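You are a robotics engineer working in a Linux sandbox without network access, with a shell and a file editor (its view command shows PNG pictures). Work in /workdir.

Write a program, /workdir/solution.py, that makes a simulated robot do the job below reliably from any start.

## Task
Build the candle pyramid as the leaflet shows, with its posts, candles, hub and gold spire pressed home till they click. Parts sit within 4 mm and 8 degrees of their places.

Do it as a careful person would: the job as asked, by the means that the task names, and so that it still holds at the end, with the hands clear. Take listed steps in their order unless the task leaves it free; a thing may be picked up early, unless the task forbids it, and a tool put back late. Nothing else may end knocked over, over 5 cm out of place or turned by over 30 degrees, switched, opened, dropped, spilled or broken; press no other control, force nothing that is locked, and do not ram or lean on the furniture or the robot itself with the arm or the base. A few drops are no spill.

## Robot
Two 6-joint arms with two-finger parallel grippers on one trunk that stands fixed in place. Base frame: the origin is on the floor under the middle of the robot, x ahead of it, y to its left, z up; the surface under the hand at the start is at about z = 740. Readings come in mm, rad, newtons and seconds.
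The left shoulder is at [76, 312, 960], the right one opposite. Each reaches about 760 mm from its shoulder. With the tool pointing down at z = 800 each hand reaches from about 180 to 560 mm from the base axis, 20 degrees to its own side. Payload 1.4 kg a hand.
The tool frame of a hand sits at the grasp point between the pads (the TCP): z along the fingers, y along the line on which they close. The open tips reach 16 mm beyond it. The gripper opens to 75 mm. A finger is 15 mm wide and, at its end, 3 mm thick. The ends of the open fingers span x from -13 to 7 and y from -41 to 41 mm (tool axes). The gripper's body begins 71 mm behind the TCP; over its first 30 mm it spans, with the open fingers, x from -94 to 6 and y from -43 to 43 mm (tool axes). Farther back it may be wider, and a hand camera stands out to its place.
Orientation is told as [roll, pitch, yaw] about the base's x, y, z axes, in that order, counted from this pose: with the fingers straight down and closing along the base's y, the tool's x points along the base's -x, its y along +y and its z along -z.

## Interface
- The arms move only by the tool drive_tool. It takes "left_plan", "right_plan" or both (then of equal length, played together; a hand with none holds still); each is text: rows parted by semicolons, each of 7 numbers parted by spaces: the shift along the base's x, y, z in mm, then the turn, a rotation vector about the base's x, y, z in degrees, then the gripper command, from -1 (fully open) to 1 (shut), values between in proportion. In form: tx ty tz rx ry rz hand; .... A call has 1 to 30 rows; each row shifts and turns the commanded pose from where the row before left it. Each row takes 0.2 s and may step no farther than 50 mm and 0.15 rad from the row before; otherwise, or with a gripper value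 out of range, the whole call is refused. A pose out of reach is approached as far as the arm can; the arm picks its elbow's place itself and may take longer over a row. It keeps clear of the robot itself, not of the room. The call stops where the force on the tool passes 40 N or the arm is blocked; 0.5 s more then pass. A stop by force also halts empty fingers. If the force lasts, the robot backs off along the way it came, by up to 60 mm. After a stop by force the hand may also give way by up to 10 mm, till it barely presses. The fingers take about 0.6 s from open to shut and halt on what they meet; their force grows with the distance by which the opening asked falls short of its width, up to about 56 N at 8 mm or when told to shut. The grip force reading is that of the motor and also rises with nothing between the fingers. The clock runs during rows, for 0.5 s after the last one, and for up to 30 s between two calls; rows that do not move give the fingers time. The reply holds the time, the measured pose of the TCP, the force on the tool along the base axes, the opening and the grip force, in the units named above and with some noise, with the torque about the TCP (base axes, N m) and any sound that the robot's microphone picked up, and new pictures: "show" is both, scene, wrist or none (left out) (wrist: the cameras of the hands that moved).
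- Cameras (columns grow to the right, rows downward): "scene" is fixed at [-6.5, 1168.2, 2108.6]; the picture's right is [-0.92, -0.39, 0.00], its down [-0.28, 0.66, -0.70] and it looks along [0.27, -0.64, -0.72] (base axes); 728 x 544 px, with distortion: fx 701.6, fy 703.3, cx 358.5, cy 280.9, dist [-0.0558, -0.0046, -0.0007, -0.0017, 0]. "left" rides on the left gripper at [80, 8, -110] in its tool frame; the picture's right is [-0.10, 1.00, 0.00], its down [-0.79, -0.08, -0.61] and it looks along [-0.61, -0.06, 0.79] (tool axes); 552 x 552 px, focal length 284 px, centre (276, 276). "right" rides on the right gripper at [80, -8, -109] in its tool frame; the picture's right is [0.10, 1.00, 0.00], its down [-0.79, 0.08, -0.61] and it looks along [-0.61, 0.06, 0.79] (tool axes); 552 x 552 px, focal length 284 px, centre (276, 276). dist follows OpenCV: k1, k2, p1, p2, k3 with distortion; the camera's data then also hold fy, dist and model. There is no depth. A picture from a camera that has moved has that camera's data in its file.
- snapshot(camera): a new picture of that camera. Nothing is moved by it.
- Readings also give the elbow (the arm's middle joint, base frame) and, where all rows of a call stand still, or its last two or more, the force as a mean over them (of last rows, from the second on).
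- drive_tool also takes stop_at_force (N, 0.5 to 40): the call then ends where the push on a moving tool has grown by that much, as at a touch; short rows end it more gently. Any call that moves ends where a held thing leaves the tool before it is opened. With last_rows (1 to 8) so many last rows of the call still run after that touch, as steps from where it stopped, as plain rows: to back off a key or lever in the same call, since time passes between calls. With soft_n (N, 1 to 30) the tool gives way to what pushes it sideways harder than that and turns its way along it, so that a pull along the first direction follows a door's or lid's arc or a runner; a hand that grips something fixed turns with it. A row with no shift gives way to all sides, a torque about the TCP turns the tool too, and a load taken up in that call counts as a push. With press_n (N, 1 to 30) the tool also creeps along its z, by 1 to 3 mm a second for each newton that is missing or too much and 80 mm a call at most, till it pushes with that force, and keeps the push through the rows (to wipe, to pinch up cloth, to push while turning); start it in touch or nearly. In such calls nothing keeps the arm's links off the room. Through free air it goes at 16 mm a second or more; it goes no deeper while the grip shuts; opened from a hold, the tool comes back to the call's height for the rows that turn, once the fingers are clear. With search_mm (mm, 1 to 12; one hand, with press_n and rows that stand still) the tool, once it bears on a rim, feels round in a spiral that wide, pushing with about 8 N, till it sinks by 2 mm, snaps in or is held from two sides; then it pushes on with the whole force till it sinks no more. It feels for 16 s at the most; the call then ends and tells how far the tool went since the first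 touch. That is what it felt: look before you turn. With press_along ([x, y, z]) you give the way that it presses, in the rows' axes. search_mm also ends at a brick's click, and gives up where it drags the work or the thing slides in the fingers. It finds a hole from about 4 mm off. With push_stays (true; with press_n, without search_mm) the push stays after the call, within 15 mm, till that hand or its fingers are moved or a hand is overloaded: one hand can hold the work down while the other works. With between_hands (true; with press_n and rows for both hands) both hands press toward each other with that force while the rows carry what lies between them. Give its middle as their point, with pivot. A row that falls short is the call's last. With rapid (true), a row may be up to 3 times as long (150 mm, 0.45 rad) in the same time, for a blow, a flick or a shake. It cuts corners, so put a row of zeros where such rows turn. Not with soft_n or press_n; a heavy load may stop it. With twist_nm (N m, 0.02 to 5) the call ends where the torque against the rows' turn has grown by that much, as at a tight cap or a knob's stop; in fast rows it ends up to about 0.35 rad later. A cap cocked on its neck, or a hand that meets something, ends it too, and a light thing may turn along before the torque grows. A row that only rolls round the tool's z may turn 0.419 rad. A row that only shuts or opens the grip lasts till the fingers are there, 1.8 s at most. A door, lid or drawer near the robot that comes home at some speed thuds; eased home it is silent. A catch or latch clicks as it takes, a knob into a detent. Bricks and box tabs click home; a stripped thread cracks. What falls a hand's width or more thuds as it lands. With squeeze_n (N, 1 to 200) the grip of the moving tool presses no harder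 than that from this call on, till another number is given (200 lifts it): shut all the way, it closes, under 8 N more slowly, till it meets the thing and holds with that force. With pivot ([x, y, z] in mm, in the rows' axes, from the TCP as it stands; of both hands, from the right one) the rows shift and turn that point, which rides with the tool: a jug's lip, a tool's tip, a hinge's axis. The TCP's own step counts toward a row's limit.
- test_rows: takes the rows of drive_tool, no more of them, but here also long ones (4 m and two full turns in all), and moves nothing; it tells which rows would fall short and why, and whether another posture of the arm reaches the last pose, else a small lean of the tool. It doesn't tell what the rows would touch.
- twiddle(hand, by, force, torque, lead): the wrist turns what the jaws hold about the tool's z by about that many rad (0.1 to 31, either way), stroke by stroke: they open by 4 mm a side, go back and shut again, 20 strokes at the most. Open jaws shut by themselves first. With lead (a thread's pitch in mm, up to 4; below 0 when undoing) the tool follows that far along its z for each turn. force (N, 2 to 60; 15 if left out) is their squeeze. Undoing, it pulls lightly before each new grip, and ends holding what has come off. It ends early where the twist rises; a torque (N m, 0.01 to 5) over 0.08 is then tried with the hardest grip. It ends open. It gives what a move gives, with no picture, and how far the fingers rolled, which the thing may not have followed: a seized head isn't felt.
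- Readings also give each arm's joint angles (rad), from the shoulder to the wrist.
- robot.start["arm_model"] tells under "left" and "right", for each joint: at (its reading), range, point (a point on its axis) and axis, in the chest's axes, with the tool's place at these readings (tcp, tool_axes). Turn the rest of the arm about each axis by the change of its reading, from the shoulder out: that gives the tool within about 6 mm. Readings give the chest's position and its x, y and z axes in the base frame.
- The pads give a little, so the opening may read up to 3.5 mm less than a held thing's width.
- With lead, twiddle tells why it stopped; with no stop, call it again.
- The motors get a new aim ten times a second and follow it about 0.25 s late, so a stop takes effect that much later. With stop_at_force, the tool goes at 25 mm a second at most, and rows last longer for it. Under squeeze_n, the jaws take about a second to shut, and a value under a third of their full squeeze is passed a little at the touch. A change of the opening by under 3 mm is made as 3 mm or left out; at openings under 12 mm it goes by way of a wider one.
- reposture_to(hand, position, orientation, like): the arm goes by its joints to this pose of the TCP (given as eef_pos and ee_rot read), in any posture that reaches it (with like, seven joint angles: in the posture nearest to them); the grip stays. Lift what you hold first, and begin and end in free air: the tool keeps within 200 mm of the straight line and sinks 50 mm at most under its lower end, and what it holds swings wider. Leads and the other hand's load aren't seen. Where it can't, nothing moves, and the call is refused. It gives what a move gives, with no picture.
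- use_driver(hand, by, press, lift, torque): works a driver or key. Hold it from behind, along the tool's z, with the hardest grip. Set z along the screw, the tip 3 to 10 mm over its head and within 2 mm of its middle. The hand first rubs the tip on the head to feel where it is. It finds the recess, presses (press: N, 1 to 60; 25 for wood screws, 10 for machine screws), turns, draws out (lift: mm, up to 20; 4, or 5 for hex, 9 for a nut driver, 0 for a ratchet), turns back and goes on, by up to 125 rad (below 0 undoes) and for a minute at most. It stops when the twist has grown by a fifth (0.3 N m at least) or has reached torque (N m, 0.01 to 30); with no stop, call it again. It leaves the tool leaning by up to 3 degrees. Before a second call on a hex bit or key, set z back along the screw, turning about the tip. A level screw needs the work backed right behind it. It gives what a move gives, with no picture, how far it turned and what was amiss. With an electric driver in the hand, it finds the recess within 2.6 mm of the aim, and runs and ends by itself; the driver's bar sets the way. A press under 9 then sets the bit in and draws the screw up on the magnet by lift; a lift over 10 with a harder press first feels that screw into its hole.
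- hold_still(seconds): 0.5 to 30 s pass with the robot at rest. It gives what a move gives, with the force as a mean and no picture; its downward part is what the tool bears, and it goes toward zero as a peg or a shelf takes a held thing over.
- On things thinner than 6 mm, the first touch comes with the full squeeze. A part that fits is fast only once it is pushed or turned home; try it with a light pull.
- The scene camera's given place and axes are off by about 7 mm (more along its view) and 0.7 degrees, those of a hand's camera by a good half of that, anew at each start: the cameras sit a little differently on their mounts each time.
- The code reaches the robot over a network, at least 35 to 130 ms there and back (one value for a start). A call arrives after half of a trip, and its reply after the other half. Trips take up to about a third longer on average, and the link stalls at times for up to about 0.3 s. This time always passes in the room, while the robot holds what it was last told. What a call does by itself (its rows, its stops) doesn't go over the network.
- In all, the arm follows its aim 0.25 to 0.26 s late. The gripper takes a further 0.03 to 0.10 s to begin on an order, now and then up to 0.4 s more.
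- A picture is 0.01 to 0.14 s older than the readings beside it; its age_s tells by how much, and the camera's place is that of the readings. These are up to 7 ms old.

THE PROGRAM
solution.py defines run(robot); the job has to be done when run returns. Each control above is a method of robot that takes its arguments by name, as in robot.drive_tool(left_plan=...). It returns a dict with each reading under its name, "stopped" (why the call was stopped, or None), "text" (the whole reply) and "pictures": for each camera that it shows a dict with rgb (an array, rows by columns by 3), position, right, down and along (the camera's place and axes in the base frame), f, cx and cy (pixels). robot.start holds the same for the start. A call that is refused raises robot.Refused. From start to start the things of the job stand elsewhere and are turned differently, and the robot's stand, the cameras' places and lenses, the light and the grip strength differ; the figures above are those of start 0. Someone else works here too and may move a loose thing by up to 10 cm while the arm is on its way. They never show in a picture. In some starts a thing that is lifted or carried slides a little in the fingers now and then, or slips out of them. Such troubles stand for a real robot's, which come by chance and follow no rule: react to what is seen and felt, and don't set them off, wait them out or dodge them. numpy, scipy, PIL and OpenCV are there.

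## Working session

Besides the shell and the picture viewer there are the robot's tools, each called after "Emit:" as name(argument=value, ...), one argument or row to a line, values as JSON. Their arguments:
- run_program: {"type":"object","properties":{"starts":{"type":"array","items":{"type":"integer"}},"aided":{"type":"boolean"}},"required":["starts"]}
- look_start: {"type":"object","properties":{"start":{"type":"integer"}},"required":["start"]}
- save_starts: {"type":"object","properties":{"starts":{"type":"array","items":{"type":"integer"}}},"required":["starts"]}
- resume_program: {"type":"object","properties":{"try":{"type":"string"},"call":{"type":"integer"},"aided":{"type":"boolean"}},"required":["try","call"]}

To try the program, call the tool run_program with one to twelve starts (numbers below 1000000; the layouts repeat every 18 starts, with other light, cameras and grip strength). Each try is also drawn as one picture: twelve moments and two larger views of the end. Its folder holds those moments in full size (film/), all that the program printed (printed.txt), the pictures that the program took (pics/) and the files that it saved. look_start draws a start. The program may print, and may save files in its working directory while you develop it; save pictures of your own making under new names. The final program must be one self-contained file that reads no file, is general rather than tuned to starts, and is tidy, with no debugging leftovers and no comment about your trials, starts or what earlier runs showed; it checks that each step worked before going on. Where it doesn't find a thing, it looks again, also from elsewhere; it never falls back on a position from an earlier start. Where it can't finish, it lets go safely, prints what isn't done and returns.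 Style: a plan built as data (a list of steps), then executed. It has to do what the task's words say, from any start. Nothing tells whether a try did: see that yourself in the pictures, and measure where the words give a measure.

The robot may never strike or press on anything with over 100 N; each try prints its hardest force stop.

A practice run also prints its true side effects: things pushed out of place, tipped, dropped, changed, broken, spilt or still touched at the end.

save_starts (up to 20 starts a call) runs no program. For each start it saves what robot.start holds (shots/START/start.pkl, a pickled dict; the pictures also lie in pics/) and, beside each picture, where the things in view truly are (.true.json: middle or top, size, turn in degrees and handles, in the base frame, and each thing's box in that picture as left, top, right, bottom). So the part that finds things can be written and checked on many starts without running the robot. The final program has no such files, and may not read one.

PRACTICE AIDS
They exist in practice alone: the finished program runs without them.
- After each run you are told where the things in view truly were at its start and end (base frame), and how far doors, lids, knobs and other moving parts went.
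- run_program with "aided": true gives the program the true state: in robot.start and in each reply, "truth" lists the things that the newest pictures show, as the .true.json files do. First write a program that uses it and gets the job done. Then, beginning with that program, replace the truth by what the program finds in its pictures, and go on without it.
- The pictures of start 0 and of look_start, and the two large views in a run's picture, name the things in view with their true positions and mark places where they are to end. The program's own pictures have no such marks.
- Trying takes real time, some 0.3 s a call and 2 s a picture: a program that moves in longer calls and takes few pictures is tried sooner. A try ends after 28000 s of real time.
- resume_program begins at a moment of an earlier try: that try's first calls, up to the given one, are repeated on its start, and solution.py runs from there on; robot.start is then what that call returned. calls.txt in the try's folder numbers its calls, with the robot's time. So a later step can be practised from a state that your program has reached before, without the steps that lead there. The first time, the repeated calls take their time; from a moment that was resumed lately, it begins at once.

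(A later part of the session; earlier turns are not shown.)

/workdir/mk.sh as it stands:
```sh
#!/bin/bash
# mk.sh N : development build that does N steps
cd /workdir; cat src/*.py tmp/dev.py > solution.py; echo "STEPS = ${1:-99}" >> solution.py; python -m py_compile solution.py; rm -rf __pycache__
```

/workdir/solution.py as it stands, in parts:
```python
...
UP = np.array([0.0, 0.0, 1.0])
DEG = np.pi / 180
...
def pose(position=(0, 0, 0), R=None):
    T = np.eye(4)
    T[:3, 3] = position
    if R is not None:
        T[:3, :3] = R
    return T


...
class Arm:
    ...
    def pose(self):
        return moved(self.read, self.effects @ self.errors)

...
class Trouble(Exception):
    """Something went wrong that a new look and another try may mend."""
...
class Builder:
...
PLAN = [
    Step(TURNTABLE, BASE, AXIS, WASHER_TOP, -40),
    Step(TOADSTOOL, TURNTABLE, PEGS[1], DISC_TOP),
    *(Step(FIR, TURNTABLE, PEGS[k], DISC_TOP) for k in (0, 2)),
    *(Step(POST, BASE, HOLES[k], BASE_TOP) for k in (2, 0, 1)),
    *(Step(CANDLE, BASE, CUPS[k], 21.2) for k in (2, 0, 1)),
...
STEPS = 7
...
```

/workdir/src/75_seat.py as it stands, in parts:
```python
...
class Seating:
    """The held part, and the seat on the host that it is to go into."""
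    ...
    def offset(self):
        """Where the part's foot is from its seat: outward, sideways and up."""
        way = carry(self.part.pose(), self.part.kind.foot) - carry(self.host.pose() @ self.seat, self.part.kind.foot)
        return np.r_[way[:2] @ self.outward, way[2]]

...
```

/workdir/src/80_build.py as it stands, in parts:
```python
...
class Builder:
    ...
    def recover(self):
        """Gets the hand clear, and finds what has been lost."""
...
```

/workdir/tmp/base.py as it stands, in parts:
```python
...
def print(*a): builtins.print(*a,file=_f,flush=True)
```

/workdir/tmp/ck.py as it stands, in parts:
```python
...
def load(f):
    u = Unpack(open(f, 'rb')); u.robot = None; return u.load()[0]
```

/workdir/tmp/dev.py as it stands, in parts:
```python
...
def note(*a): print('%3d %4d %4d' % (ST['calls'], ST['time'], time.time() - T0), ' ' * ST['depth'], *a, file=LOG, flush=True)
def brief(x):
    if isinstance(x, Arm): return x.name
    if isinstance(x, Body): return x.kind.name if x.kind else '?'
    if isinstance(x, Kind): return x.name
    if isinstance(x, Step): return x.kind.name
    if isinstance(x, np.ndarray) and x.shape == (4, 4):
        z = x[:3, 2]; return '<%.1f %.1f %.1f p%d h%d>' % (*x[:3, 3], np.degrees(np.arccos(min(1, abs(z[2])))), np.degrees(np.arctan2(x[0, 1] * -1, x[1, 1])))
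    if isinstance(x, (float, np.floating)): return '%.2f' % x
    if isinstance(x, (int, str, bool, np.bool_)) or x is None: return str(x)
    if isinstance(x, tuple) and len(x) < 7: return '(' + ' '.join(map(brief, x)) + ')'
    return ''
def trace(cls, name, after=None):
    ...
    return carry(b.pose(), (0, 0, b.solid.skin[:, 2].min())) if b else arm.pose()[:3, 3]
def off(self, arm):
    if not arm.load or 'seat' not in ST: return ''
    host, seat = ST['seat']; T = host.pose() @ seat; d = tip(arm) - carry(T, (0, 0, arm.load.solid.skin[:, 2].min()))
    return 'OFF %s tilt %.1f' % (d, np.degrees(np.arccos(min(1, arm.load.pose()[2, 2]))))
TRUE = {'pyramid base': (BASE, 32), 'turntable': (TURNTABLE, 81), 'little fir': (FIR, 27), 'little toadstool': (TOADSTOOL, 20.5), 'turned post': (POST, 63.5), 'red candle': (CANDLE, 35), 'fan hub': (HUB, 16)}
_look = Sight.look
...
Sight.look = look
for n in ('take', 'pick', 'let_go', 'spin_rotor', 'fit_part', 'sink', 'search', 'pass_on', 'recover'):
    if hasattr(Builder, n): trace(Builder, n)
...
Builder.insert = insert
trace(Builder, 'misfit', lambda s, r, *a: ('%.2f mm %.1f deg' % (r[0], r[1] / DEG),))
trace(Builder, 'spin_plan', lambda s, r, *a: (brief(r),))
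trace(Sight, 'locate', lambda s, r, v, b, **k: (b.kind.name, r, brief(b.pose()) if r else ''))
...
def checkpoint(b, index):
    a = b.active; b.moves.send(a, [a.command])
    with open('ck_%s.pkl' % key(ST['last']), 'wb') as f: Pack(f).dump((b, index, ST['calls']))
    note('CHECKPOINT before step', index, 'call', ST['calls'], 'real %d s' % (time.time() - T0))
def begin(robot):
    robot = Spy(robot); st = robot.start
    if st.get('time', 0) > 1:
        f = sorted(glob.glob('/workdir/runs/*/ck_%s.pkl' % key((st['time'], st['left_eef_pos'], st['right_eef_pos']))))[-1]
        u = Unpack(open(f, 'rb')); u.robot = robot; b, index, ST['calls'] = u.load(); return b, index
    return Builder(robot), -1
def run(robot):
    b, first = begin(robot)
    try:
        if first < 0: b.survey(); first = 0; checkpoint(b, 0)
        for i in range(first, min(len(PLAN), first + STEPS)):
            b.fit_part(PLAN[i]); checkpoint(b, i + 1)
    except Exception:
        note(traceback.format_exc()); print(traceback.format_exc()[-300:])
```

```bash
cd /workdir && cat src/75_seat.py src/80_build.py src/90_plan.py; cat tmp/dry.py tmp/ck.py tmp/lib.py tmp/zoom.py tmp/mg.py
```

```text
# ---------------------------------------------------------------- setting a held part in its seat

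SPOTS = np.mgrid[-6:6.1:0.3, -5.1:5.2:0.3].reshape(2, -1).T     # outward from the arm's foot, and sideways
PRESS = (7, 12, 16, 20, 25, 30)                                 # newtons


def caught(starts):
    """For each place of touching down, the chance of dropping into a seat that lies at each spot.

    An arm that is held up on its way down slides outward, so a touch sweeps a short line.
    """
    way = SPOTS - np.reshape(starts, (-1, 1, 2))
    return 0.8 * np.exp(-((way[..., 0] - 1.2) / 1.9) ** 4 - (way[..., 1] / 0.9) ** 2)


class Seating:
    """The held part, and the seat on the host that it is to go into."""

    def __init__(self, builder, arm, host, seat):
        self.moves, self.builder, self.arm, self.part, self.host, self.seat = builder.moves, builder, arm, arm.load, host, seat
        self.outward = turn(UP * arm.solve(self.goal(0))[0] * arm.signs[0])[:2, :2]

    def goal(self, height, aside=(0, 0)):
        """The tool's pose that holds the part over its seat."""
        return shifted(self.host.pose() @ self.seat, np.r_[self.outward @ aside, height]) @ inverse(self.part.local)

    def offset(self):
        """Where the part's foot is from its seat: outward, sideways and up."""
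        way = carry(self.part.pose(), self.part.kind.foot) - carry(self.host.pose() @ self.seat, self.part.kind.foot)
        return np.r_[way[:2] @ self.outward, way[2]]

    def look(self):
        self.builder.look_at_load(self.arm, self.host)

    def run(self):
        kind, planned = self.part.kind, self.goal(0)
        self.moves.travel(self.arm, self.goal(kind.rims[0] + 24))
        self.look()
        if np.linalg.norm(gap_between(planned, self.goal(0))[:2]) > 25:
            raise Trouble(f"the {self.host.kind.name} has been moved")
        for rim, floor, stroke in zip(kind.rims, (*kind.rims[1:], -3), (11, 6)):
            self.enter(rim, stroke)
            self.lower(floor + 1.5)
        self.bottom_out()

    def enter(self, rim, stroke):
        """Touches down where the seat is likeliest, given the pictures and the misses, till the part is past the rim."""
        sight = unit(self.arm.camera.pose()[:2, 2]) @ self.outward
        belief = (1 + ((SPOTS @ sight / 1.1) ** 2 + (SPOTS @ (-sight[1], sight[0]) / 0.6) ** 2) / 4) ** -3
        for _ in range(14):
            chances = caught(SPOTS) @ belief
            for patience in (0.7, 0.55, 0.3, 0):
                self.moves.swoop(self.arm, self.goal(rim + 1.8, SPOTS[chances.argmax()]), stroke)
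                self.look()
                sweep = caught(self.offset()[:2])[0]
                if sweep @ belief > patience * chances.max():
                    break
            self.lower(rim - 5.5)
            if self.offset()[2] > rim - 3.5:
                self.moves.coax(self.arm, self.foot(), 5)
            self.builder.shake(self.host)
            if self.offset()[2] < rim - 3:
                return
            belief *= 1 - sweep
        raise Trouble(f"the {self.part.kind.name} does not go into its seat")

    def foot(self):
        return carry(self.part.local, self.part.kind.foot)

    def lower(self, height):
        way = self.offset()[2] - height
        if way > 0:
            self.moves.line(self.arm, shifted(self.arm.pose(), -UP * way), stride=2 + way / 12, free=False)

    def bottom_out(self):
        """Works the part down to the bottom, and presses it home."""
        kind = self.part.kind
        self.moves.clicked = False
        for _ in range(5):
            if self.offset()[2] > 1.5:
                self.moves.coax(self.arm, self.foot(), min(self.offset()[2] + 3, 9))
        for force in PRESS if kind.click else (3,):
            if self.offset()[2] > 4 + force / 3 or np.linalg.norm(self.offset()[:2]) > 7 + force / 2:
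                break
            self.moves.push(self.arm, force, self.foot())
            if self.moves.clicked or not kind.click:
                return
        raise Trouble(f"the {kind.name} does not go home")


# ---------------------------------------------------------------- building

PICK_MARGIN, PLACE_MARGIN = 7.0, 3.0        # of each open finger from the part
AWKWARD = 9.0                               # the cost of a move from which on another way is sought

# Views of the table: the point looked at, the distance, the elevation and the turn from the arm's own direction.
SURVEY = [((470, -330), 400, 50, 0), ((500, -120), 430, 44, -12), ((460, -30), 370, 58, 14),
          ((470, 330), 400, 50, 0), ((350, 210), 330, 66, 8), ((500, 120), 430, 44, 12), ((460, 30), 370, 58, -14)]
SEARCH = [((x, side * y), 340, elevation, side * aside) for elevation, aside in ((62, 15), (50, -22))
          for x in (350, 470, 590) for y in (60, 240, 430) for side in (1, -1)]


def viewpoint(arm, target, distance, elevation, side=0.0):
    """The tool pose from which the camera sees a point, well below the fingertips."""
    out = np.subtract(target[:2], arm.foot)
    azimuth = np.arctan2(out[1], out[0]) + side * DEG
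    eye = target - distance * turn(UP * azimuth) @ turn((0, elevation * DEG, 0))[:, 0]
    return tool_at(eye, (elevation - 72) * DEG, azimuth) @ pose(-arm.camera.local[:3, 3])


def cheapest(plans):
    return min(plans, key=lambda plan: plan[0])


class Builder:
    def __init__(self, robot):
        self.world = World(robot.start)
        self.sight, self.moves = Sight(robot, self.world), Moves(robot, self.world)
        self.arms = list(self.world.arms.values())
        self.base, self.rotor = self.world.all(BASE)[0], self.world.all(TURNTABLE)[0]
        self.active = None

    # ------------------------------------------------------------ finding

    def home(self, arm):
        return tool_at((285, np.sign(arm.foot[1]) * 330, 1000), -15 * DEG)

    def use(self, arm):
        """Parks the other arm, if that one worked last."""
        if self.active not in (None, arm):
            self.moves.travel(self.active, self.home(self.active))
        self.active = arm

    def missing(self):
        return [body for body in self.world.kit if body.parent is None and not body.found]

    def look_over(self, target, distance, elevation, side):
        """Looks at a point of the table with the nearer hand, and seeks there what is missing."""
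        arm = self.world.arms[HANDS[target[1] < 0]]
        self.use(arm)
        self.moves.travel(arm, viewpoint(arm, np.r_[target, TABLE], distance, elevation, side))
        view = self.sight.look(arm)
        if [body for body in self.missing() if self.sight.locate(view, body)]:
            self.sight.refine(view)

    def survey(self, step):
        """Learns how the cameras sit, and looks over the table with both hands."""
        if self.active is None:
            for arm in self.arms:
                self.sight.calibrate(arm)
                self.moves.glide(arm, [arm.angles_for(self.home(arm))])
        for view in SURVEY:
            self.look_over(*view)
        self.search((400, 0))

    def search(self, around):
        """Looks for what is missing from more and more places."""
        for view in sorted(SEARCH, key=lambda view: np.linalg.norm(np.subtract(view[0], around)) - 6 * view[2]):
            if not self.missing():
                return
            with suppress(Trouble):
                self.look_over(*view)
        if self.missing():
            raise Trouble(f"the {self.missing()[0].kind.name} is not to be seen")

    # ------------------------------------------------------------ choosing

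    def obstacles(self, part):
        return Obstacles(placed(body for body in self.world.parts if body is not part))

    def carry_plan(self, part, start, goal):
        """The cheapest (cost, arm, grip) that takes a part from one pose to another."""
        obstacles, kind, plans = self.obstacles(part), part.kind, []
        for arm in self.arms:
            pick, place = Access(arm, kind, start, obstacles, PICK_MARGIN - 2), Access(arm, kind, goal, obstacles, PLACE_MARGIN)
            cost, grip = best_grip(pick, place, kind.period)
            plans.append((cost, arm, grip))
        return cheapest(plans)

    def place_plan(self, arm, goal):
        """The cost of holding the part, as it lies in the fingers, at the goal, and its best turn there."""
        part, kind = arm.load, arm.load.kind
        spins = np.arange(0, 2 * np.pi - 0.01, kind.period or 5 * DEG)
        choices = np.array([[at(0, 0, 0, spin) @ inverse(part.local) for spin in spins]]), np.zeros(1)
        cost, grip = Access(arm, kind, goal, self.obstacles(part), PLACE_MARGIN, choices).best()
        return cost, grip @ part.local

    def step_plan(self, parts, host, seat):
        """The cheapest (cost, arm, grip, part) that fills a seat."""
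        return cheapest((*self.carry_plan(part, part.pose(), host.pose() @ seat), part) for part in parts)

    def best_rotor_turn(self, parts, host, seat):
        """The turn of the rotor after which a seat on it is easiest to fill: in line with the arm and the axis."""
        local, best = self.rotor.local, (np.inf, 0.0)
        turns = sorted(np.arange(-180, 180, 15) * DEG, key=abs)
        for angle in turns:
            effort = (angle != 0) * 0.5 + abs(angle) / 3
            if effort + 0.3 > best[0]:
                break
            self.rotor.local = at(0, 0, 0, angle) @ local
            cost, arm, _, _ = self.step_plan(parts, host, seat)
            axis = self.rotor.pose()[:2, 3]
            in_line = unit(axis - arm.foot) @ unit((host.pose() @ seat)[:2, 3] - axis)
            best = min(best, (cost + effort + 2 * (1 - in_line ** 2), angle))
        self.rotor.local = local
        return best[1]

    def stops(self, part):
        """Poses on free spots of the table in which the part can be left for a moment."""
        obstacles = self.obstacles(part)
        reach = np.linalg.norm(part.kind.solid.skin[:, :2], axis=1).max()
        spots = [(x, y, TABLE) for x in range(280, 600, 30) for y in range(-270, 300, 30)]
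        room = [obstacles.tree.query(np.add(spot, UP * 10))[0] - reach for spot in spots]
        costs = [np.hypot(x - 330, y / 2) / 100 + lack(free, 70, 20) for (x, y, _), free in zip(spots, room)]
        return [at(*spots[index], heading(part.pose())) for index in np.argsort(costs)[:30:3] if room[index] > 25]

    # ------------------------------------------------------------ handling

    def shake(self, host):
        """After a touch, the base may have slid a little and the rotor may have turned."""
        self.world.loosen(self.base, spread(0.4, 0, 0, 0.25))
        if self.rotor in host.chain():
            self.world.loosen(self.rotor, spread(0.15, 0.25, 0, 3))
            self.sight.spun = self.rotor

    def take(self, arm, part, grip):
        """Closes the fingers on a part."""
        moves, sight, kind = self.moves, self.sight, part.kind
        self.use(arm)
        arm.opening = min(kind.width + 2 * PICK_MARGIN, OPENING)
        planned = part.pose() @ grip
        moves.travel(arm, shifted(planned, UP * hover_height(kind, part.pose(), planned)))
        sight.look(arm, part)
        if np.linalg.norm(gap_between(planned, part.pose() @ grip) * (1, 1, 1, 60, 60, 60)) > 16:
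            raise Trouble(f"the {kind.name} has been moved")
        moves.line(arm, shifted(part.pose() @ grip, UP * 40), shifted(part.pose() @ grip, UP * 14))
        sight.look(arm, part)
        moves.line(arm, part.pose() @ grip)
        for _ in range(3):
            if np.linalg.norm(gap_between(part.pose() @ grip, arm.pose())[:3]) > 2:
                moves.swoop(arm, part.pose() @ grip, 10)
        moves.grip(arm, 0.0)
        if not kind.width - 6 < arm.gap < kind.width + 4:
            raise Trouble(f"the fingers missed the {kind.name}")

    def pick(self, arm, part, grip):
        self.take(arm, part, grip)
        self.world.hand_over(part, arm, np.array([0.4, 1.0, 0.4, 0.015, 0.015, 0.015]))
        arm.load, part.seat = part, None
        self.moves.rise(arm, part.kind.rims[0] + 22)
        self.look_at_load(arm)

    def look_at_load(self, arm, *needed):
        if arm.gap < arm.load.kind.width - 6:
            raise Trouble(f"the {arm.load.kind.name} has slipped out")
        self.world.loosen(arm.load, spread(0.15, 0.4))
        self.sight.look(arm, arm.load, *needed)

    def release(self, arm, part):
        """Opens the fingers a little and draws the hand up, clear of the part."""
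        self.moves.grip(arm, arm.gap + 2 * PLACE_MARGIN + 1.5)
        self.moves.rise(arm, hover_height(part.kind, part.pose(), arm.pose()))

    def let_go(self, arm, parent):
        """The held part stays where it is, on this parent."""
        part = arm.load
        self.moves.relax(arm)
        self.world.hand_over(part, parent, spread(0.8, 1.0))
        arm.load = None
        self.release(arm, part)
        self.sight.look(arm, part)

    def set_down(self, arm, T):
        """Sets the held part on the table."""
        part = arm.load
        T = T @ self.place_plan(arm, T)[1]
        self.moves.travel(arm, shifted(T, UP * 24) @ inverse(part.local))
        self.look_at_load(arm)
        self.moves.swoop(arm, shifted(T, UP * 2) @ inverse(part.local), 10)
        self.moves.line(arm, shifted(arm.pose(), UP * (T[2, 3] - part.pose()[2, 3] - 2)), stride=2, free=False)
        self.let_go(arm, None)

    def relay(self, parts, goal):
        """Takes one of the parts to a place on the table from which a hand can bring it to the goal."""
        plans = [(np.inf,)]
        for part in parts:
            for stop in self.stops(part):
                onward = self.carry_plan(part, stop, goal)[0]
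                if onward < cheapest(plans)[0]:
                    cost, arm, grip = self.carry_plan(part, part.pose(), stop)
                    plans.append((cost + onward, arm, grip, part, stop))
        if cheapest(plans)[0] < np.inf:
            _, arm, grip, part, stop = cheapest(plans)
            self.pick(arm, part, grip)
            self.set_down(arm, stop)

    def misfit(self, part, host, seat):
        """Distance and angle between a part and its seat."""
        gap = gap_between(alike(part.kind, host.pose() @ seat, part.pose()), part.pose())
        return np.linalg.norm(gap[:3]), np.linalg.norm(gap[3:])

    def turn_rotor(self, yaw):
        """Turns the turntable, with all that it carries, to this angle on the base."""
        world, moves, rotor = self.world, self.moves, self.rotor
        for _ in range(8):
            wanted = wrap(yaw - heading(rotor.local))
            if abs(wanted) < 3.5 * DEG:
                return
            handles = next(filter(None, ([body for kind in kinds for body in world.all(kind) if body.seat]
                                         for kinds in ((VANE, SPIRE), (HUB,), (TURNTABLE,)))))
            strokes = int(abs(wanted) / (95 * DEG)) + 1
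            plans = (self.stroke_plan(handles, wanted / count) for count in (strokes, strokes + 1, 2 * strokes + 2))
            cost, arm, grip, handle, angle = next((plan for plan in plans if plan[0] < AWKWARD), (np.inf,) * 5)
            if cost == np.inf:
                raise Trouble("no hand can turn the turntable")
            self.take(arm, handle, grip)
            axis, tool = pose(rotor.pose()[:3, 3]), arm.pose()
            steps = np.linspace(0, angle, int(abs(angle) / (6 * DEG)) + 2)[1:]
            moves.line(arm, *(axis @ at(0, 0, 0, a) @ inverse(axis) @ tool for a in steps), free=False)
            rotor.local = rotor.local @ at(0, 0, 0, gap_between(tool, arm.pose())[5])
            self.shake(rotor)
            moves.relax(arm)
            self.release(arm, handle)
            self.sight.look(arm, handle)
        raise Trouble("the turntable does not turn as it should")

    def stroke_plan(self, handles, angle):
        """The cheapest (cost, arm, grip, handle, angle) that turns the rotor by this angle."""
        local, plans = self.rotor.local, []
        for arm in self.arms:
            for handle in handles:
                ends = []
                for self.rotor.local in (local @ at(0, 0, 0, angle), local):
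                    ends.append(Access(arm, handle.kind, handle.pose(), self.obstacles(handle), PLACE_MARGIN + 1))
                cost, grip = best_grip(ends[1], ends[0], 2 * np.pi)
                plans.append((cost + 1.5 * (arm is not self.active), arm, grip, handle, angle))
        return cheapest(plans)

    # ------------------------------------------------------------ the steps

    def fit(self, step):
        """Fetches a part and sets it in its seat."""
        world = self.world
        host, parts = world.all(step.host)[0], [body for body in world.all(step.kind) if not body.seat]
        if not self.active.load:
            if self.rotor in host.chain() and step.seat[:2, 3].any():
                self.turn_rotor(heading(self.rotor.local) + self.best_rotor_turn(parts, host, step.seat))
            if self.step_plan(parts, host, step.seat)[0] > AWKWARD:
                self.relay(parts, host.pose() @ step.seat)
            cost, arm, grip, part = self.step_plan(parts, host, step.seat)
            if cost == np.inf:
                raise Trouble(f"no hand can bring the {step.kind.name} to its seat")
            self.pick(arm, part, grip)
        arm, part = self.active, self.active.load
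        cost, spin = self.place_plan(arm, host.pose() @ step.seat)
        if cost == np.inf:
            raise Trouble(f"the {step.kind.name} lies badly in the fingers")
        Seating(self, arm, host, step.seat @ spin).run()
        self.let_go(arm, host)
        distance, angle = self.misfit(part, host, step.seat)
        if not step.kind.click and (distance > 3 or angle > 7 * DEG):
            raise Trouble(f"the {step.kind.name} does not sit")
        part.seat = step
        world.put(part, host, alike(step.kind, host.pose() @ step.seat, part.pose()), spread(0.4, 0.7, 0.4, 3))

    def align(self, step):
        self.turn_rotor(heading(step.seat))

    def finish(self, step):
        self.moves.travel(self.active, self.home(self.active))

    def recover(self):
        """Gets the hand clear, and finds what has been lost."""
        arm = self.active
        self.moves.relax(arm)
        if arm.load and arm.gap < arm.load.kind.width - 6:
            lost, arm.load = arm.load, None
            self.world.put(lost, None, lost.pose(), np.zeros(6))
            lost.found = False
        if not arm.load:
            self.moves.grip(arm, max(arm.gap + 8, 30))
        self.moves.rise(arm, 40)
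        if arm.load:
            self.look_at_load(arm)
        else:
            self.look_over(tuple(arm.pose()[:2, 3].tolist()), 330, 58, 0)
            self.search(arm.pose()[:2, 3])


# ---------------------------------------------------------------- the plan

class Step:
    """An action of the builder. To fit is to set a part of some kind in a seat on its host."""

    def __init__(self, action, kind=None, host=None, place=(0, 0), height=0.0, yaw=0.0):
        self.action, self.kind, self.host, self.seat = action, kind, host, at(*place, height, yaw * DEG)

    def __str__(self):
        return f"{self.action} the {self.kind.name}" if self.kind else self.action


AXIS = (0, 0)
PLAN = [
    Step("survey"),
    Step("fit", TURNTABLE, BASE, AXIS, WASHER_TOP, -40),
    Step("fit", TOADSTOOL, TURNTABLE, PEGS[1], DISC_TOP),
    *(Step("fit", FIR, TURNTABLE, PEGS[k], DISC_TOP) for k in (0, 2)),
    *(Step("fit", POST, BASE, HOLES[k], BASE_TOP) for k in (2, 0, 1)),
    *(Step("fit", CANDLE, BASE, CUPS[k], 21.6) for k in (2, 0, 1)),
    Step("fit", CROWN, BASE, AXIS, BASE_TOP + POST_TOP),
    Step("fit", HUB, TURNTABLE, AXIS, SHAFT_TOP, 30),
    *(Step("fit", VANE, HUB, ring(SLOT, 1, k * 60 * DEG)[0], HUB_TOP, k * 60) for k in range(6)),
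    Step("fit", SPIRE, HUB, AXIS, HUB_TOP),
    Step("align", TURNTABLE, yaw=0),
    Step("finish"),
]
# kinematic dry run of the planning on the true layouts
exec(open('/workdir/tmp/ck.py').read())
class R: pass
for k in map(int, sys.argv[1:]):
    r = R(); r.start = st = shot(k); b = Builder(r); w = b.world; t0 = time.time()
    tr = lambda n: [t for t in json.load(open(f'/workdir/shots/{k}/pics/000_scene.true.json'))['things'] if t['name'] == n]
    def put(kind, x, y, yaw=0, i=0): w.put(w.all(kind)[i], None, at(x, y, TABLE, yaw * DEG), np.zeros(6))
    t = tr('pyramid base')[0]; put(BASE, *t['centre'][:2], t['yaw'] + 90)
    t = tr('turntable')[0]; put(TURNTABLE, *t['centre'][:2], t['yaw'] + 90)
    for i, t in enumerate(tr('little fir')): put(FIR, *t['centre'][:2], 0, i)
    put(TOADSTOOL, *tr('little toadstool')[0]['centre'][:2])
    t = tr('crown plate')[0]; put(CROWN, *t['centre'][:2], t['yaw'] + 90)
    c = np.mean([t['centre'] for t in tr('turned post') + tr('red candle')], 0); put(POST_RACK, *c[:2], tr('turned post')[0]['yaw'] + 90)
    c = np.mean([t['centre'] for t in tr('fan vane')], 0); y = tr('fan vane')[0]['yaw']; put(VANE_RACK, *(c[:2] - 36 * np.array([np.cos(y * DEG), np.sin(y * DEG)])), y)
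    put(HUB, 540, -450); put(SPIRE, 620, -420)
    b.active = b.arms[0]; out = []
    for s in PLAN[1:-2]:
        host, parts = w.all(s.host)[0], [p for p in w.all(s.kind) if not p.seat and p.chain()[-1].found]; txt = s.kind.name[:4]
        if not parts: continue
        if b.rotor in host.chain() and s.seat[:2, 3].any():
            a = b.best_rotor_turn(parts, host, s.seat)
            if a:
                handles = next(filter(None, ([q for kind in kinds for q in w.all(kind) if q.seat] for kinds in ((VANE, SPIRE), (HUB,), (TURNTABLE,)))))
                p = b.stroke_plan(handles, a / (int(abs(a) / 95 / DEG) + 1)); txt += ' (%d:%.1f%s)' % (round(a / DEG), p[0], p[1].name[0]); b.active = p[1]
            b.rotor.local = b.rotor.local @ at(0, 0, 0, a)
        cost, arm, grip, part = b.step_plan(parts, host, s.seat)
        if cost > AWKWARD:
            got = []
            b.pick = lambda arm, part, grip: got.append(part); b.set_down = lambda arm, T: (w.put(got[0], None, T, np.zeros(6)), got.append(T))
            b.relay(parts, host.pose() @ s.seat); txt += ' RELAY(%.0f)%s' % (cost, got[1][:2, 3].astype(int) if got else None)
            cost, arm, grip, part = b.step_plan(parts, host, s.seat)
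        out.append(txt + ' %.1f%s' % (cost, arm.name[0])); b.active = arm
        w.put(part, host, host.pose() @ s.seat, np.zeros(6)); part.seat = s
    print(k, '%ds' % (time.time() - t0), ' | '.join(out), flush=True)
exec(open('/workdir/tmp/lib.py').read()); exec(open('/workdir/src/90_plan.py').read())
_d = open('/workdir/tmp/dev.py').read(); exec(_d[_d.index('class Pack('):_d.index('def key(')])
def load(f):
    u = Unpack(open(f, 'rb')); u.robot = None; return u.load()[0]
import pickle,sys,time,os,json,glob
for f in sorted(glob.glob('/workdir/src/[0-8]*.py')): exec(compile(open(f).read(),f,'exec'))
np.set_printoptions(linewidth=220,suppress=True,precision=2)
NAMES={'pyramid base':BASE,'turntable':TURNTABLE,'little fir':FIR,'little toadstool':TOADSTOOL,'crown plate':CROWN,'fan vane':VANE,'turned post':POST,'red candle':CANDLE,'fan hub':HUB}
def shot(k):
    d=pickle.load(open(f'/workdir/shots/{k}/start.pkl','rb')); d['truth']=[t for c in ('scene','left','right') for t in json.load(open(f'/workdir/shots/{k}/pics/000_{c}.true.json'))['things']]; return d
def draw(v,bodies,sc=2,flip=True):
    im=cv2.resize(v.rgb.astype('u1')[:,:,::-1],None,fx=sc,fy=sc,interpolation=cv2.INTER_CUBIC)
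    for b in bodies:
        s,T=b if isinstance(b,tuple) else (b.solid,b.pose())
        for p in v.outline(s,T)[1]:
            q=((p+.5)*sc-.5)*16; cv2.circle(im,tuple(int(x) for x in q),int(6*min(sc,2)),(255,0,255),-1,cv2.LINE_AA,4)
    return im[::-1,::-1].copy() if flip else im
# zoom.py out scale half kindname file.pkl ... : zoomed crops round the foot of the held (or named) part, without and with the model
exec(open('/workdir/tmp/lib.py').read())
out, sc, half, name = sys.argv[1], int(sys.argv[2]), int(sys.argv[3]), sys.argv[4]
KINDS = {k.name: k for k in (BASE, POST_RACK, VANE_RACK, TURNTABLE, FIR, TOADSTOOL, POST, CANDLE, CROWN, HUB, VANE, SPIRE)}
cols = []
for f in sys.argv[5:]:
    rgb, arm, cam, tool, gap, parts, truth = pickle.load(open(f, 'rb'))
    v = View(dict(rgb=rgb, f=283.8, cx=276, cy=276, position=cam[:3, 3], right=cam[:3, 0], down=cam[:3, 1], along=cam[:3, 2]))
    sol = [(KINDS[n].solid, T) for n, T, q, l in parts] + [(fi, tool @ at(0, s * gap / 2, 0)) for s, fi in zip((1, -1), FINGERS)]
    v.arrange(sol)
    n, T, q, l = min((p for p in parts if p[0] == name), key=lambda p: np.linalg.norm(p[1][:3, 3] - tool[:3, 3]))
    c = v.project(carry(T, (0, 0, 3)))[0].astype(int).clip(half, 551 - half)
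    ims = [draw(v, b, sc, False)[(c[1] - half) * sc:(c[1] + half) * sc, (c[0] - half) * sc:(c[0] + half) * sc][::-1, ::-1].copy() for b in ([], sol)]
    cv2.putText(ims[0], f[-9:-4], (4, 16), 0, .55, (0, 255, 255), 1, cv2.LINE_AA); cols.append(np.vstack(ims))
cv2.imwrite(out, np.hstack(cols))
import sys,cv2,numpy as np
# usage: mg.py out cols scale [crop=x0,y0,x1,y1] [flip] files...
out,cols,sc=sys.argv[1],int(sys.argv[2]),float(sys.argv[3]); a=sys.argv[4:]
crop=None;flip=False
if a[0].startswith('crop='): crop=[int(v) for v in a[0][5:].split(',')]; a=a[1:]
if a[0]=='flip': flip=True;a=a[1:]
ims=[]
for f in a:
    im=cv2.imread(f)
    if crop: im=im[crop[1]:crop[3],crop[0]:crop[2]]
    if flip: im=im[::-1,::-1]
    im=cv2.resize(im,None,fx=sc,fy=sc,interpolation=cv2.INTER_CUBIC if sc>1 else cv2.INTER_AREA)
    cv2.putText(im,f.split('/')[-1][:-4],(4,16),0,.55,(0,255,255),1,cv2.LINE_AA); ims.append(im)
H=max(i.shape[0] for i in ims);W=max(i.shape[1] for i in ims)
ims=[np.pad(i,((0,H-i.shape[0]),(0,W-i.shape[1]),(0,0))) for i in ims]
while len(ims)%cols: ims.append(ims[0]*0)
cv2.imwrite(out,np.vstack([np.hstack(ims[i:i+cols]) for i in range(0,len(ims),cols)]))
```

View /workdir/start0/pics/000_scene.png

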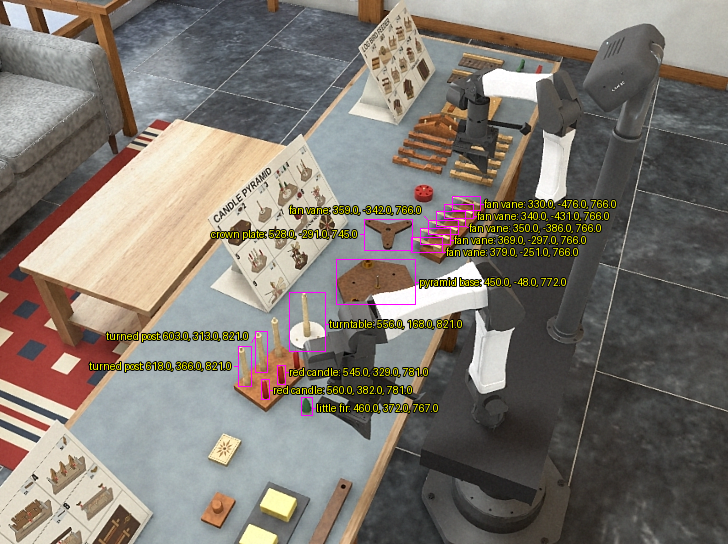

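```bash
cd /workdir && cat > src/95_run.py <<'EOF'


TRIES = 6


def carry_out(builder, step):
    """Does one step; after a trouble it recovers and tries again. Returns the trouble that it gave up on."""
    trouble = None
    for _ in range(TRIES):
        try:
            if trouble:
                builder.recover()
            getattr(builder, step.action)(step)
            return None
        except (Trouble, builder.moves.robot.Refused) as error:
            trouble = error
            print(f"{step}: {error}")
    return trouble


def run(robot):
    builder = Builder(robot)
    for index, step in enumerate(PLAN):
        if carry_out(builder, step):
            print("Not done: " + ", ".join(map(str, PLAN[index:])))
            return
    print("The pyramid is built.")
EOF
python - <<'EOF'
s = open('/workdir/tmp/dev.py').read()
s = s.replace("if isinstance(x, Step): return x.kind.name", "if isinstance(x, Step): return str(x)")
a, b = s.index("for n in ('take', 'pick'"), s.index("trace(Builder, 'misfit'")
s = s[:a] + '''for n in ('take', 'pick', 'let_go', 'turn_rotor', 'fit', 'align', 'search', 'relay', 'set_down', 'recover', 'survey', 'inspect'):
    if hasattr(Builder, n): trace(Builder, n)
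for n in ('enter', 'bottom_out'): trace(Seating, n)
_run = Seating.run
def srun(self):
    ST['seat'] = self; note('seating')
    try: return _run(self)
    finally: ST.pop('seat')
Seating.run = srun
_tinit = Trouble.__init__
def tinit(self, *a): note('TROUBLE', *a); _tinit(self, *a)
Trouble.__init__ = tinit
''' + s[b:]
s = s.replace("trace(Builder, 'spin_plan', lambda s, r, *a: (brief(r),))", "trace(Builder, 'step_plan', lambda s, r, *a: (brief(r),)) if 0 else 0\ntrace(Builder, 'stroke_plan', lambda s, r, *a: (brief(r),))\ntrace(Sight, 'best_spin', lambda s, r, *a: ('%.0f' % (r / DEG),))\ntrace(Moves, 'coax', lambda s, r, arm, *a: ('F', arm.force, off(s, arm)))")
a, b = s.index("def off("), s.index("TRUE = {")
s = s[:a] + '''def off(self, arm):
    if not arm.load or 'seat' not in ST: return ''
    return 'OFF %s tilt %.1f' % (ST['seat'].offset(), np.degrees(np.arccos(min(1, arm.load.pose()[2, 2]))))
''' + s[b:]
a = s.index("def run(robot):")
s = s[:a] + '''def run(robot):
    b, first = begin(robot); first = max(first, 0)
    try:
        for i in range(first, min(len(PLAN), first + STEPS)):
            note('=== STEP', i, PLAN[i])
            if carry_out(b, PLAN[i]): note('GAVE UP'); print('GAVE UP at', i); break
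            checkpoint(b, i + 1)
    except Exception:
        note(traceback.format_exc()); print(traceback.format_exc()[-300:])
'''
open('/workdir/tmp/dev.py', 'w').write(s)
EOF
sed -i 's/^TRIES = 6/TRIES = 4/' src/95_run.py; ./mk.sh 99; tail -30 solution.py; df -h /workdir | tail -1; du -sh runs
```

```text
        if isinstance(o, (Kind, Solid, Step)): return next(i for i, x in enumerate(shared()) if x is o)
        if isinstance(o, Spy): return 'robot'
        if isinstance(o, type) and o.__name__ in CLASSES: return o.__name__
class Unpack(pickle.Unpickler):
    def persistent_load(s, i): return s.robot if i == 'robot' else globals()[i] if isinstance(i, str) else shared()[i]
CLASSES = 'Builder World Arm Body Sight Moves'.split()
def shared():
    kinds = [BASE, POST_RACK, VANE_RACK, TURNTABLE, FIR, TOADSTOOL, POST, CANDLE, CROWN, HUB, VANE, SPIRE]
    return kinds + [k.solid for k in kinds] + FINGERS + [PALM] + PLAN
def key(last): return '%.1f_%s' % (last[0], '_'.join('%.0f' % x for x in (*last[1], *last[2])))
def checkpoint(b, index):
    a = b.active; b.moves.send(a, [a.command])
    with open('ck_%s.pkl' % key(ST['last']), 'wb') as f: Pack(f).dump((b, index, ST['calls']))
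    note('CHECKPOINT before step', index, 'call', ST['calls'], 'real %d s' % (time.time() - T0))
def begin(robot):
    robot = Spy(robot); st = robot.start
    if st.get('time', 0) > 1:
        f = sorted(glob.glob('/workdir/runs/*/ck_%s.pkl' % key((st['time'], st['left_eef_pos'], st['right_eef_pos']))))[-1]
        u = Unpack(open(f, 'rb')); u.robot = robot; b, index, ST['calls'] = u.load(); return b, index
    return Builder(robot), -1
def run(robot):
    b, first = begin(robot); first = max(first, 0)
    try:
        for i in range(first, min(len(PLAN), first + STEPS)):
            note('=== STEP', i, PLAN[i])
            if carry_out(b, PLAN[i]): note('GAVE UP'); print('GAVE UP at', i); break
            checkpoint(b, i + 1)
    except Exception:
        note(traceback.format_exc()); print(traceback.format_exc()[-300:])
STEPS = 99
/dev/vda        252G  2.7G   79G   4% /
910M	runs
```

Emit:
run_program(
  starts=[0,3,5,7,9,12],
  aided=true,
)

```text
start 0: the program ran to its end; ended at 51 s after 28 calls; force stops 0; side effects: py turntable is still touched; picture: runs/016_start0/film.png
truly, at the start (base frame, mm): pyramid base middle [450.0, -48.0, 772.0], turned -81.0 degrees; turntable middle [556.0, 168.0, 821.0], turned -92.0 degrees; little fir middle [460.0, 372.0, 767.0], turned -86.0 degrees; little fir middle [355.0, 236.0, 767.0], turned -115.0 degrees; little toadstool middle [438.0, 124.0, 760.0], turned -92.0 degrees; crown plate middle [528.0, -291.0, 745.0], turned -100.0 degrees; fan vane middle [379.0, -251.0, 766.0], turned -12.0 degrees; fan vane middle [369.0, -297.0, 766.0], turned -12.0 degrees; fan vane middle [359.0, -342.0, 766.0], turned -12.0 degrees; fan vane middle [350.0, -386.0, 766.0], turned -12.0 degrees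; fan vane middle [340.0, -431.0, 766.0], turned -12.0 degrees; fan vane middle [330.0, -476.0, 766.0], turned -12.0 degrees; turned post middle [618.0, 366.0, 821.0], turned -105.0 degrees; red candle middle [560.0, 382.0, 781.0], turned -105.0 degrees; turned post middle [603.0, 313.0, 821.0], turned -105.0 degrees; red candle middle [545.0, 329.0, 781.0], turned -105.0 degrees
truly, at the end (base frame, mm): pyramid base middle [450.0, -48.0, 772.0], turned -81.0 degrees; turntable middle [554.0, 169.0, 849.0], turned -98.0 degrees; little fir middle [460.0, 372.0, 767.0], turned -86.0 degrees; little fir middle [355.0, 236.0, 767.0], turned -115.0 degrees; little toadstool middle [438.0, 124.0, 760.0], turned -92.0 degrees; crown plate middle [528.0, -291.0, 745.0], turned -100.0 degrees; fan vane middle [379.0, -251.0, 766.0], turned -12.0 degrees; fan vane middle [369.0, -297.0, 766.0], turned -12.0 degrees; fan vane middle [359.0, -342.0, 766.0], turned -12.0 degrees; fan vane middle [350.0, -386.0, 766.0], turned -12.0 degrees; fan vane middle [340.0, -431.0, 766.0], turned -12.0 degrees; fan vane middle [330.0, -476.0, 766.0], turned -12.0 degrees; turned post middle [618.0, 366.0, 821.0], turned -105.0 degrees; red candle middle [560.0, 382.0, 781.0], turned -105.0 degrees; turned post middle [603.0, 313.0, 821.0], turned -105.0 degrees; red candle middle [545.0, 329.0, 781.0], turned -105.0 degrees
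     ~~~~~~~~~^^^
  File "solution.py", line 1270, in goal
    return shifted(self.host.pose() @ self.seat, np.r_[self.outward @ aside, height]) @ inverse(self.part.local)
                                                       ^^^^^^^^^^^^
AttributeError: 'Seating' object has no attribute 'outward'

start 3: the program ran to its end; ended at 51 s after 28 calls; force stops 0; side effects: py turntable is still touched; picture: runs/016_start3/film.png
truly, at the start (base frame, mm): pyramid base middle [458.0, -18.0, 772.0], turned -89.0 degrees; turntable middle [550.0, 150.0, 821.0], turned -90.0 degrees; little fir middle [363.0, 290.0, 767.0], turned -83.0 degrees; little fir middle [278.0, 149.0, 767.0], turned -90.0 degrees; little toadstool middle [395.0, 187.0, 760.0], turned -107.0 degrees; crown plate middle [616.0, -296.0, 745.0], turned -120.0 degrees; fan vane middle [383.0, -267.0, 766.0], turned 0.0 degrees; fan vane middle [383.0, -313.0, 766.0], turned 0.0 degrees; fan vane middle [383.0, -359.0, 766.0], turned 0.0 degrees; fan vane middle [383.0, -405.0, 766.0], turned 0.0 degrees; fan vane middle [383.0, -451.0, 766.0], turned 0.0 degrees; fan vane middle [383.0, -497.0, 766.0], turned 0.0 degrees; turned post middle [517.0, 361.0, 821.0], turned -83.0 degrees; red candle middle [457.0, 354.0, 781.0], turned -83.0 degrees; turned post middle [523.0, 306.0, 821.0], turned -83.0 degrees; red candle middle [464.0, 299.0, 781.0], turned -83.0 degrees
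truly, at the end (base frame, mm): pyramid base middle [458.0, -18.0, 772.0], turned -89.0 degrees; turntable middle [549.0, 151.0, 878.0], turned -90.0 degrees; little fir middle [363.0, 290.0, 767.0], turned -83.0 degrees; little fir middle [278.0, 149.0, 767.0], turned -90.0 degrees; little toadstool middle [395.0, 187.0, 760.0], turned -107.0 degrees; crown plate middle [616.0, -296.0, 745.0], turned -120.0 degrees; fan vane middle [383.0, -267.0, 766.0], turned 0.0 degrees; fan vane middle [383.0, -313.0, 766.0], turned 0.0 degrees; fan vane middle [383.0, -359.0, 766.0], turned 0.0 degrees; fan vane middle [383.0, -405.0, 766.0], turned 0.0 degrees; fan vane middle [383.0, -451.0, 766.0], turned 0.0 degrees; fan vane middle [383.0, -497.0, 766.0], turned 0.0 degrees; turned post middle [517.0, 361.0, 821.0], turned -83.0 degrees; turned post middle [530.0, 252.0, 821.0], turned -83.0 degrees; red candle middle [470.0, 245.0, 781.0], turned -83.0 degrees; fan hub middle [501.0, -480.0, 756.0], turned -71.0 degrees
     ~~~~~~~~~^^^
  File "solution.py", line 1270, in goal
    return shifted(self.host.pose() @ self.seat, np.r_[self.outward @ aside, height]) @ inverse(self.part.local)
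                                                       ^^^^^^^^^^^^
AttributeError: 'Seating' object has no attribute 'outward'

start 5: the program ran to its end; ended at 57 s after 31 calls; force stops 0; side effects: py turntable is still touched; picture: runs/016_start5/film.png
truly, at the start (base frame, mm): pyramid base middle [459.0, -37.0, 772.0], turned -103.0 degrees; turntable middle [630.0, 160.0, 821.0], turned -88.0 degrees; little fir middle [383.0, 341.0, 767.0], turned -55.0 degrees; little fir middle [514.0, 185.0, 767.0], turned -84.0 degrees; little toadstool middle [428.0, 159.0, 760.0], turned -84.0 degrees; crown plate middle [519.0, -269.0, 745.0], turned -75.0 degrees; fan vane middle [316.0, -207.0, 766.0], turned 5.0 degrees; fan vane middle [321.0, -253.0, 766.0], turned 5.0 degrees; fan vane middle [325.0, -299.0, 766.0], turned 5.0 degrees; fan vane middle [329.0, -345.0, 766.0], turned 5.0 degrees; fan vane middle [334.0, -391.0, 766.0], turned 5.0 degrees; fan vane middle [338.0, -437.0, 766.0], turned 5.0 degrees; turned post middle [505.0, 377.0, 821.0], turned -80.0 degrees; red candle middle [446.0, 367.0, 781.0], turned -80.0 degrees; turned post middle [514.0, 323.0, 821.0], turned -80.0 degrees; red candle middle [455.0, 313.0, 781.0], turned -80.0 degrees
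truly, at the end (base frame, mm): pyramid base middle [459.0, -37.0, 772.0], turned -103.0 degrees; turntable middle [628.0, 160.0, 878.0], turned -88.0 degrees; little fir middle [383.0, 341.0, 767.0], turned -55.0 degrees; little fir middle [514.0, 185.0, 767.0], turned -84.0 degrees; crown plate middle [519.0, -269.0, 745.0], turned -75.0 degrees; fan vane middle [316.0, -207.0, 766.0], turned 5.0 degrees; fan vane middle [321.0, -253.0, 766.0], turned 5.0 degrees; fan vane middle [325.0, -299.0, 766.0], turned 5.0 degrees; fan vane middle [329.0, -345.0, 766.0], turned 5.0 degrees; fan vane middle [334.0, -391.0, 766.0], turned 5.0 degrees; fan vane middle [338.0, -437.0, 766.0], turned 5.0 degrees; turned post middle [505.0, 377.0, 821.0], turned -80.0 degrees; red candle middle [446.0, 367.0, 781.0], turned -80.0 degrees; turned post middle [514.0, 323.0, 821.0], turned -80.0 degrees; red candle middle [455.0, 313.0, 781.0], turned -80.0 degrees; turned post middle [523.0, 269.0, 821.0], turned -80.0 degrees
     ~~~~~~~~~^^^
  File "solution.py", line 1270, in goal
    return shifted(self.host.pose() @ self.seat, np.r_[self.outward @ aside, height]) @ inverse(self.part.local)
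                                                       ^^^^^^^^^^^^
AttributeError: 'Seating' object has no attribute 'outward'

start 7: the program ran to its end; ended at 51 s after 28 calls; force stops 0; side effects: py turntable is still touched; picture: runs/016_start7/film.png
truly, at the start (base frame, mm): pyramid base middle [462.0, -38.0, 772.0], turned -80.0 degrees; turntable middle [553.0, 147.0, 821.0], turned -89.0 degrees; little fir middle [365.0, 340.0, 767.0], turned -68.0 degrees; little fir middle [477.0, 161.0, 767.0], turned -97.0 degrees; little toadstool middle [323.0, 168.0, 760.0], turned -91.0 degrees; crown plate middle [534.0, -271.0, 745.0], turned -75.0 degrees; fan vane middle [390.0, -247.0, 766.0], turned -4.0 degrees; fan vane middle [386.0, -293.0, 766.0], turned -4.0 degrees; fan vane middle [382.0, -339.0, 766.0], turned -4.0 degrees; fan vane middle [379.0, -385.0, 766.0], turned -4.0 degrees; fan vane middle [375.0, -431.0, 766.0], turned -4.0 degrees; fan vane middle [372.0, -476.0, 766.0], turned -4.0 degrees; turned post middle [540.0, 377.0, 821.0], turned -58.0 degrees; red candle middle [489.0, 345.0, 781.0], turned -58.0 degrees; turned post middle [569.0, 331.0, 821.0], turned -58.0 degrees; red candle middle [519.0, 299.0, 781.0], turned -58.0 degrees
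truly, at the end (base frame, mm): pyramid base middle [462.0, -38.0, 772.0], turned -80.0 degrees; turntable middle [551.0, 150.0, 878.0], turned -89.0 degrees; little fir middle [365.0, 340.0, 767.0], turned -68.0 degrees; little fir middle [477.0, 161.0, 767.0], turned -97.0 degrees; little toadstool middle [323.0, 168.0, 760.0], turned -91.0 degrees; crown plate middle [534.0, -271.0, 745.0], turned -75.0 degrees; fan vane middle [390.0, -247.0, 766.0], turned -4.0 degrees; fan vane middle [386.0, -293.0, 766.0], turned -4.0 degrees; fan vane middle [382.0, -339.0, 766.0], turned -4.0 degrees; fan vane middle [379.0, -385.0, 766.0], turned -4.0 degrees; fan vane middle [375.0, -431.0, 766.0], turned -4.0 degrees; fan vane middle [372.0, -476.0, 766.0], turned -4.0 degrees; turned post middle [540.0, 377.0, 821.0], turned -58.0 degrees; turned post middle [569.0, 331.0, 821.0], turned -58.0 degrees; turned post middle [599.0, 285.0, 821.0], turned -58.0 degrees; red candle middle [548.0, 252.0, 781.0], turned -58.0 degrees
     ~~~~~~~~~^^^
  File "solution.py", line 1270, in goal
    return shifted(self.host.pose() @ self.seat, np.r_[self.outward @ aside, height]) @ inverse(self.part.local)
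                                                       ^^^^^^^^^^^^
AttributeError: 'Seating' object has no attribute 'outward'

start 9: the program ran to its end; ended at 56 s after 30 calls; force stops 0; side effects: none; picture: runs/016_start9/film.png
truly, at the start (base frame, mm): pyramid base middle [466.0, -29.0, 772.0], turned -89.0 degrees; turntable middle [652.0, 139.0, 821.0], turned -87.0 degrees; little fir middle [352.0, 330.0, 767.0], turned -91.0 degrees; little fir middle [492.0, 177.0, 767.0], turned -76.0 degrees; little toadstool middle [415.0, 174.0, 760.0], turned -115.0 degrees; crown plate middle [540.0, -257.0, 745.0], turned -96.0 degrees; fan vane middle [344.0, -219.0, 766.0], turned 8.0 degrees; fan vane middle [350.0, -265.0, 766.0], turned 8.0 degrees; fan vane middle [357.0, -311.0, 766.0], turned 8.0 degrees; fan vane middle [363.0, -356.0, 766.0], turned 8.0 degrees; fan vane middle [369.0, -402.0, 766.0], turned 8.0 degrees; fan vane middle [375.0, -447.0, 766.0], turned 8.0 degrees; turned post middle [631.0, 377.0, 821.0], turned -67.0 degrees; red candle middle [576.0, 353.0, 781.0], turned -67.0 degrees; turned post middle [653.0, 327.0, 821.0], turned -67.0 degrees; red candle middle [598.0, 303.0, 781.0], turned -67.0 degrees
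truly, at the end (base frame, mm): pyramid base middle [466.0, -29.0, 772.0], turned -89.0 degrees; turntable middle [566.0, 148.0, 821.0], turned -73.0 degrees; little fir middle [352.0, 330.0, 767.0], turned -91.0 degrees; little fir middle [492.0, 177.0, 767.0], turned -76.0 degrees; little toadstool middle [415.0, 174.0, 760.0], turned -115.0 degrees; crown plate middle [540.0, -257.0, 745.0], turned -96.0 degrees; fan vane middle [344.0, -219.0, 766.0], turned 8.0 degrees; fan vane middle [350.0, -265.0, 766.0], turned 8.0 degrees; fan vane middle [357.0, -311.0, 766.0], turned 8.0 degrees; fan vane middle [363.0, -356.0, 766.0], turned 8.0 degrees; fan vane middle [369.0, -402.0, 766.0], turned 8.0 degrees; fan vane middle [375.0, -447.0, 766.0], turned 8.0 degrees; turned post middle [631.0, 377.0, 821.0], turned -67.0 degrees; red candle middle [576.0, 353.0, 781.0], turned -67.0 degrees; turned post middle [653.0, 327.0, 821.0], turned -67.0 degrees; red candle middle [598.0, 303.0, 781.0], turned -67.0 degrees
fit the turntable: the turntable does not show where it should
fit the turntable: the left arm finds no clear way
fit the turntable: the left arm finds no clear way
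fit the turntable: the left arm does not reach
GAVE UP at 1

start 12: the program ran to its end; ended at 51 s after 29 calls; force stops 0; side effects: py turntable is still touched; picture: runs/016_start12/film.png
truly, at the start (base frame, mm): pyramid base middle [507.0, -61.0, 772.0], turned -75.0 degrees; turntable middle [505.0, 144.0, 821.0], turned -79.0 degrees; little fir middle [306.0, 222.0, 767.0], turned -62.0 degrees; little fir middle [400.0, 108.0, 767.0], turned -107.0 degrees; little toadstool middle [287.0, 135.0, 760.0], turned -122.0 degrees; crown plate middle [556.0, -301.0, 745.0], turned -86.0 degrees; fan vane middle [401.0, -283.0, 766.0], turned -14.0 degrees; fan vane middle [389.0, -328.0, 766.0], turned -14.0 degrees; fan vane middle [378.0, -372.0, 766.0], turned -14.0 degrees; fan vane middle [366.0, -417.0, 766.0], turned -14.0 degrees; fan vane middle [355.0, -461.0, 766.0], turned -14.0 degrees; fan vane middle [343.0, -506.0, 766.0], turned -14.0 degrees; turned post middle [541.0, 360.0, 821.0], turned -83.0 degrees; red candle middle [481.0, 353.0, 781.0], turned -83.0 degrees; turned post middle [548.0, 306.0, 821.0], turned -83.0 degrees; red candle middle [488.0, 298.0, 781.0], turned -83.0 degrees
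truly, at the end (base frame, mm): pyramid base middle [507.0, -61.0, 772.0], turned -75.0 degrees; turntable middle [503.0, 146.0, 884.0], turned -79.0 degrees; little fir middle [306.0, 222.0, 767.0], turned -62.0 degrees; little toadstool middle [287.0, 135.0, 760.0], turned -122.0 degrees; crown plate middle [556.0, -301.0, 745.0], turned -86.0 degrees; fan vane middle [401.0, -283.0, 766.0], turned -14.0 degrees; fan vane middle [389.0, -328.0, 766.0], turned -14.0 degrees; fan vane middle [378.0, -372.0, 766.0], turned -14.0 degrees; fan vane middle [366.0, -417.0, 766.0], turned -14.0 degrees; fan vane middle [355.0, -461.0, 766.0], turned -14.0 degrees; fan vane middle [343.0, -506.0, 766.0], turned -14.0 degrees; turned post middle [541.0, 360.0, 821.0], turned -83.0 degrees; red candle middle [481.0, 353.0, 781.0], turned -83.0 degrees; turned post middle [548.0, 306.0, 821.0], turned -83.0 degrees; red candle middle [488.0, 298.0, 781.0], turned -83.0 degrees; turned post middle [554.0, 251.0, 821.0], turned -83.0 degrees
     ~~~~~~~~~^^^
  File "solution.py", line 1270, in goal
    return shifted(self.host.pose() @ self.seat, np.r_[self.outward @ aside, height]) @ inverse(self.part.local)
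                                                       ^^^^^^^^^^^^
AttributeError: 'Seating' object has no attribute 'outward'
```

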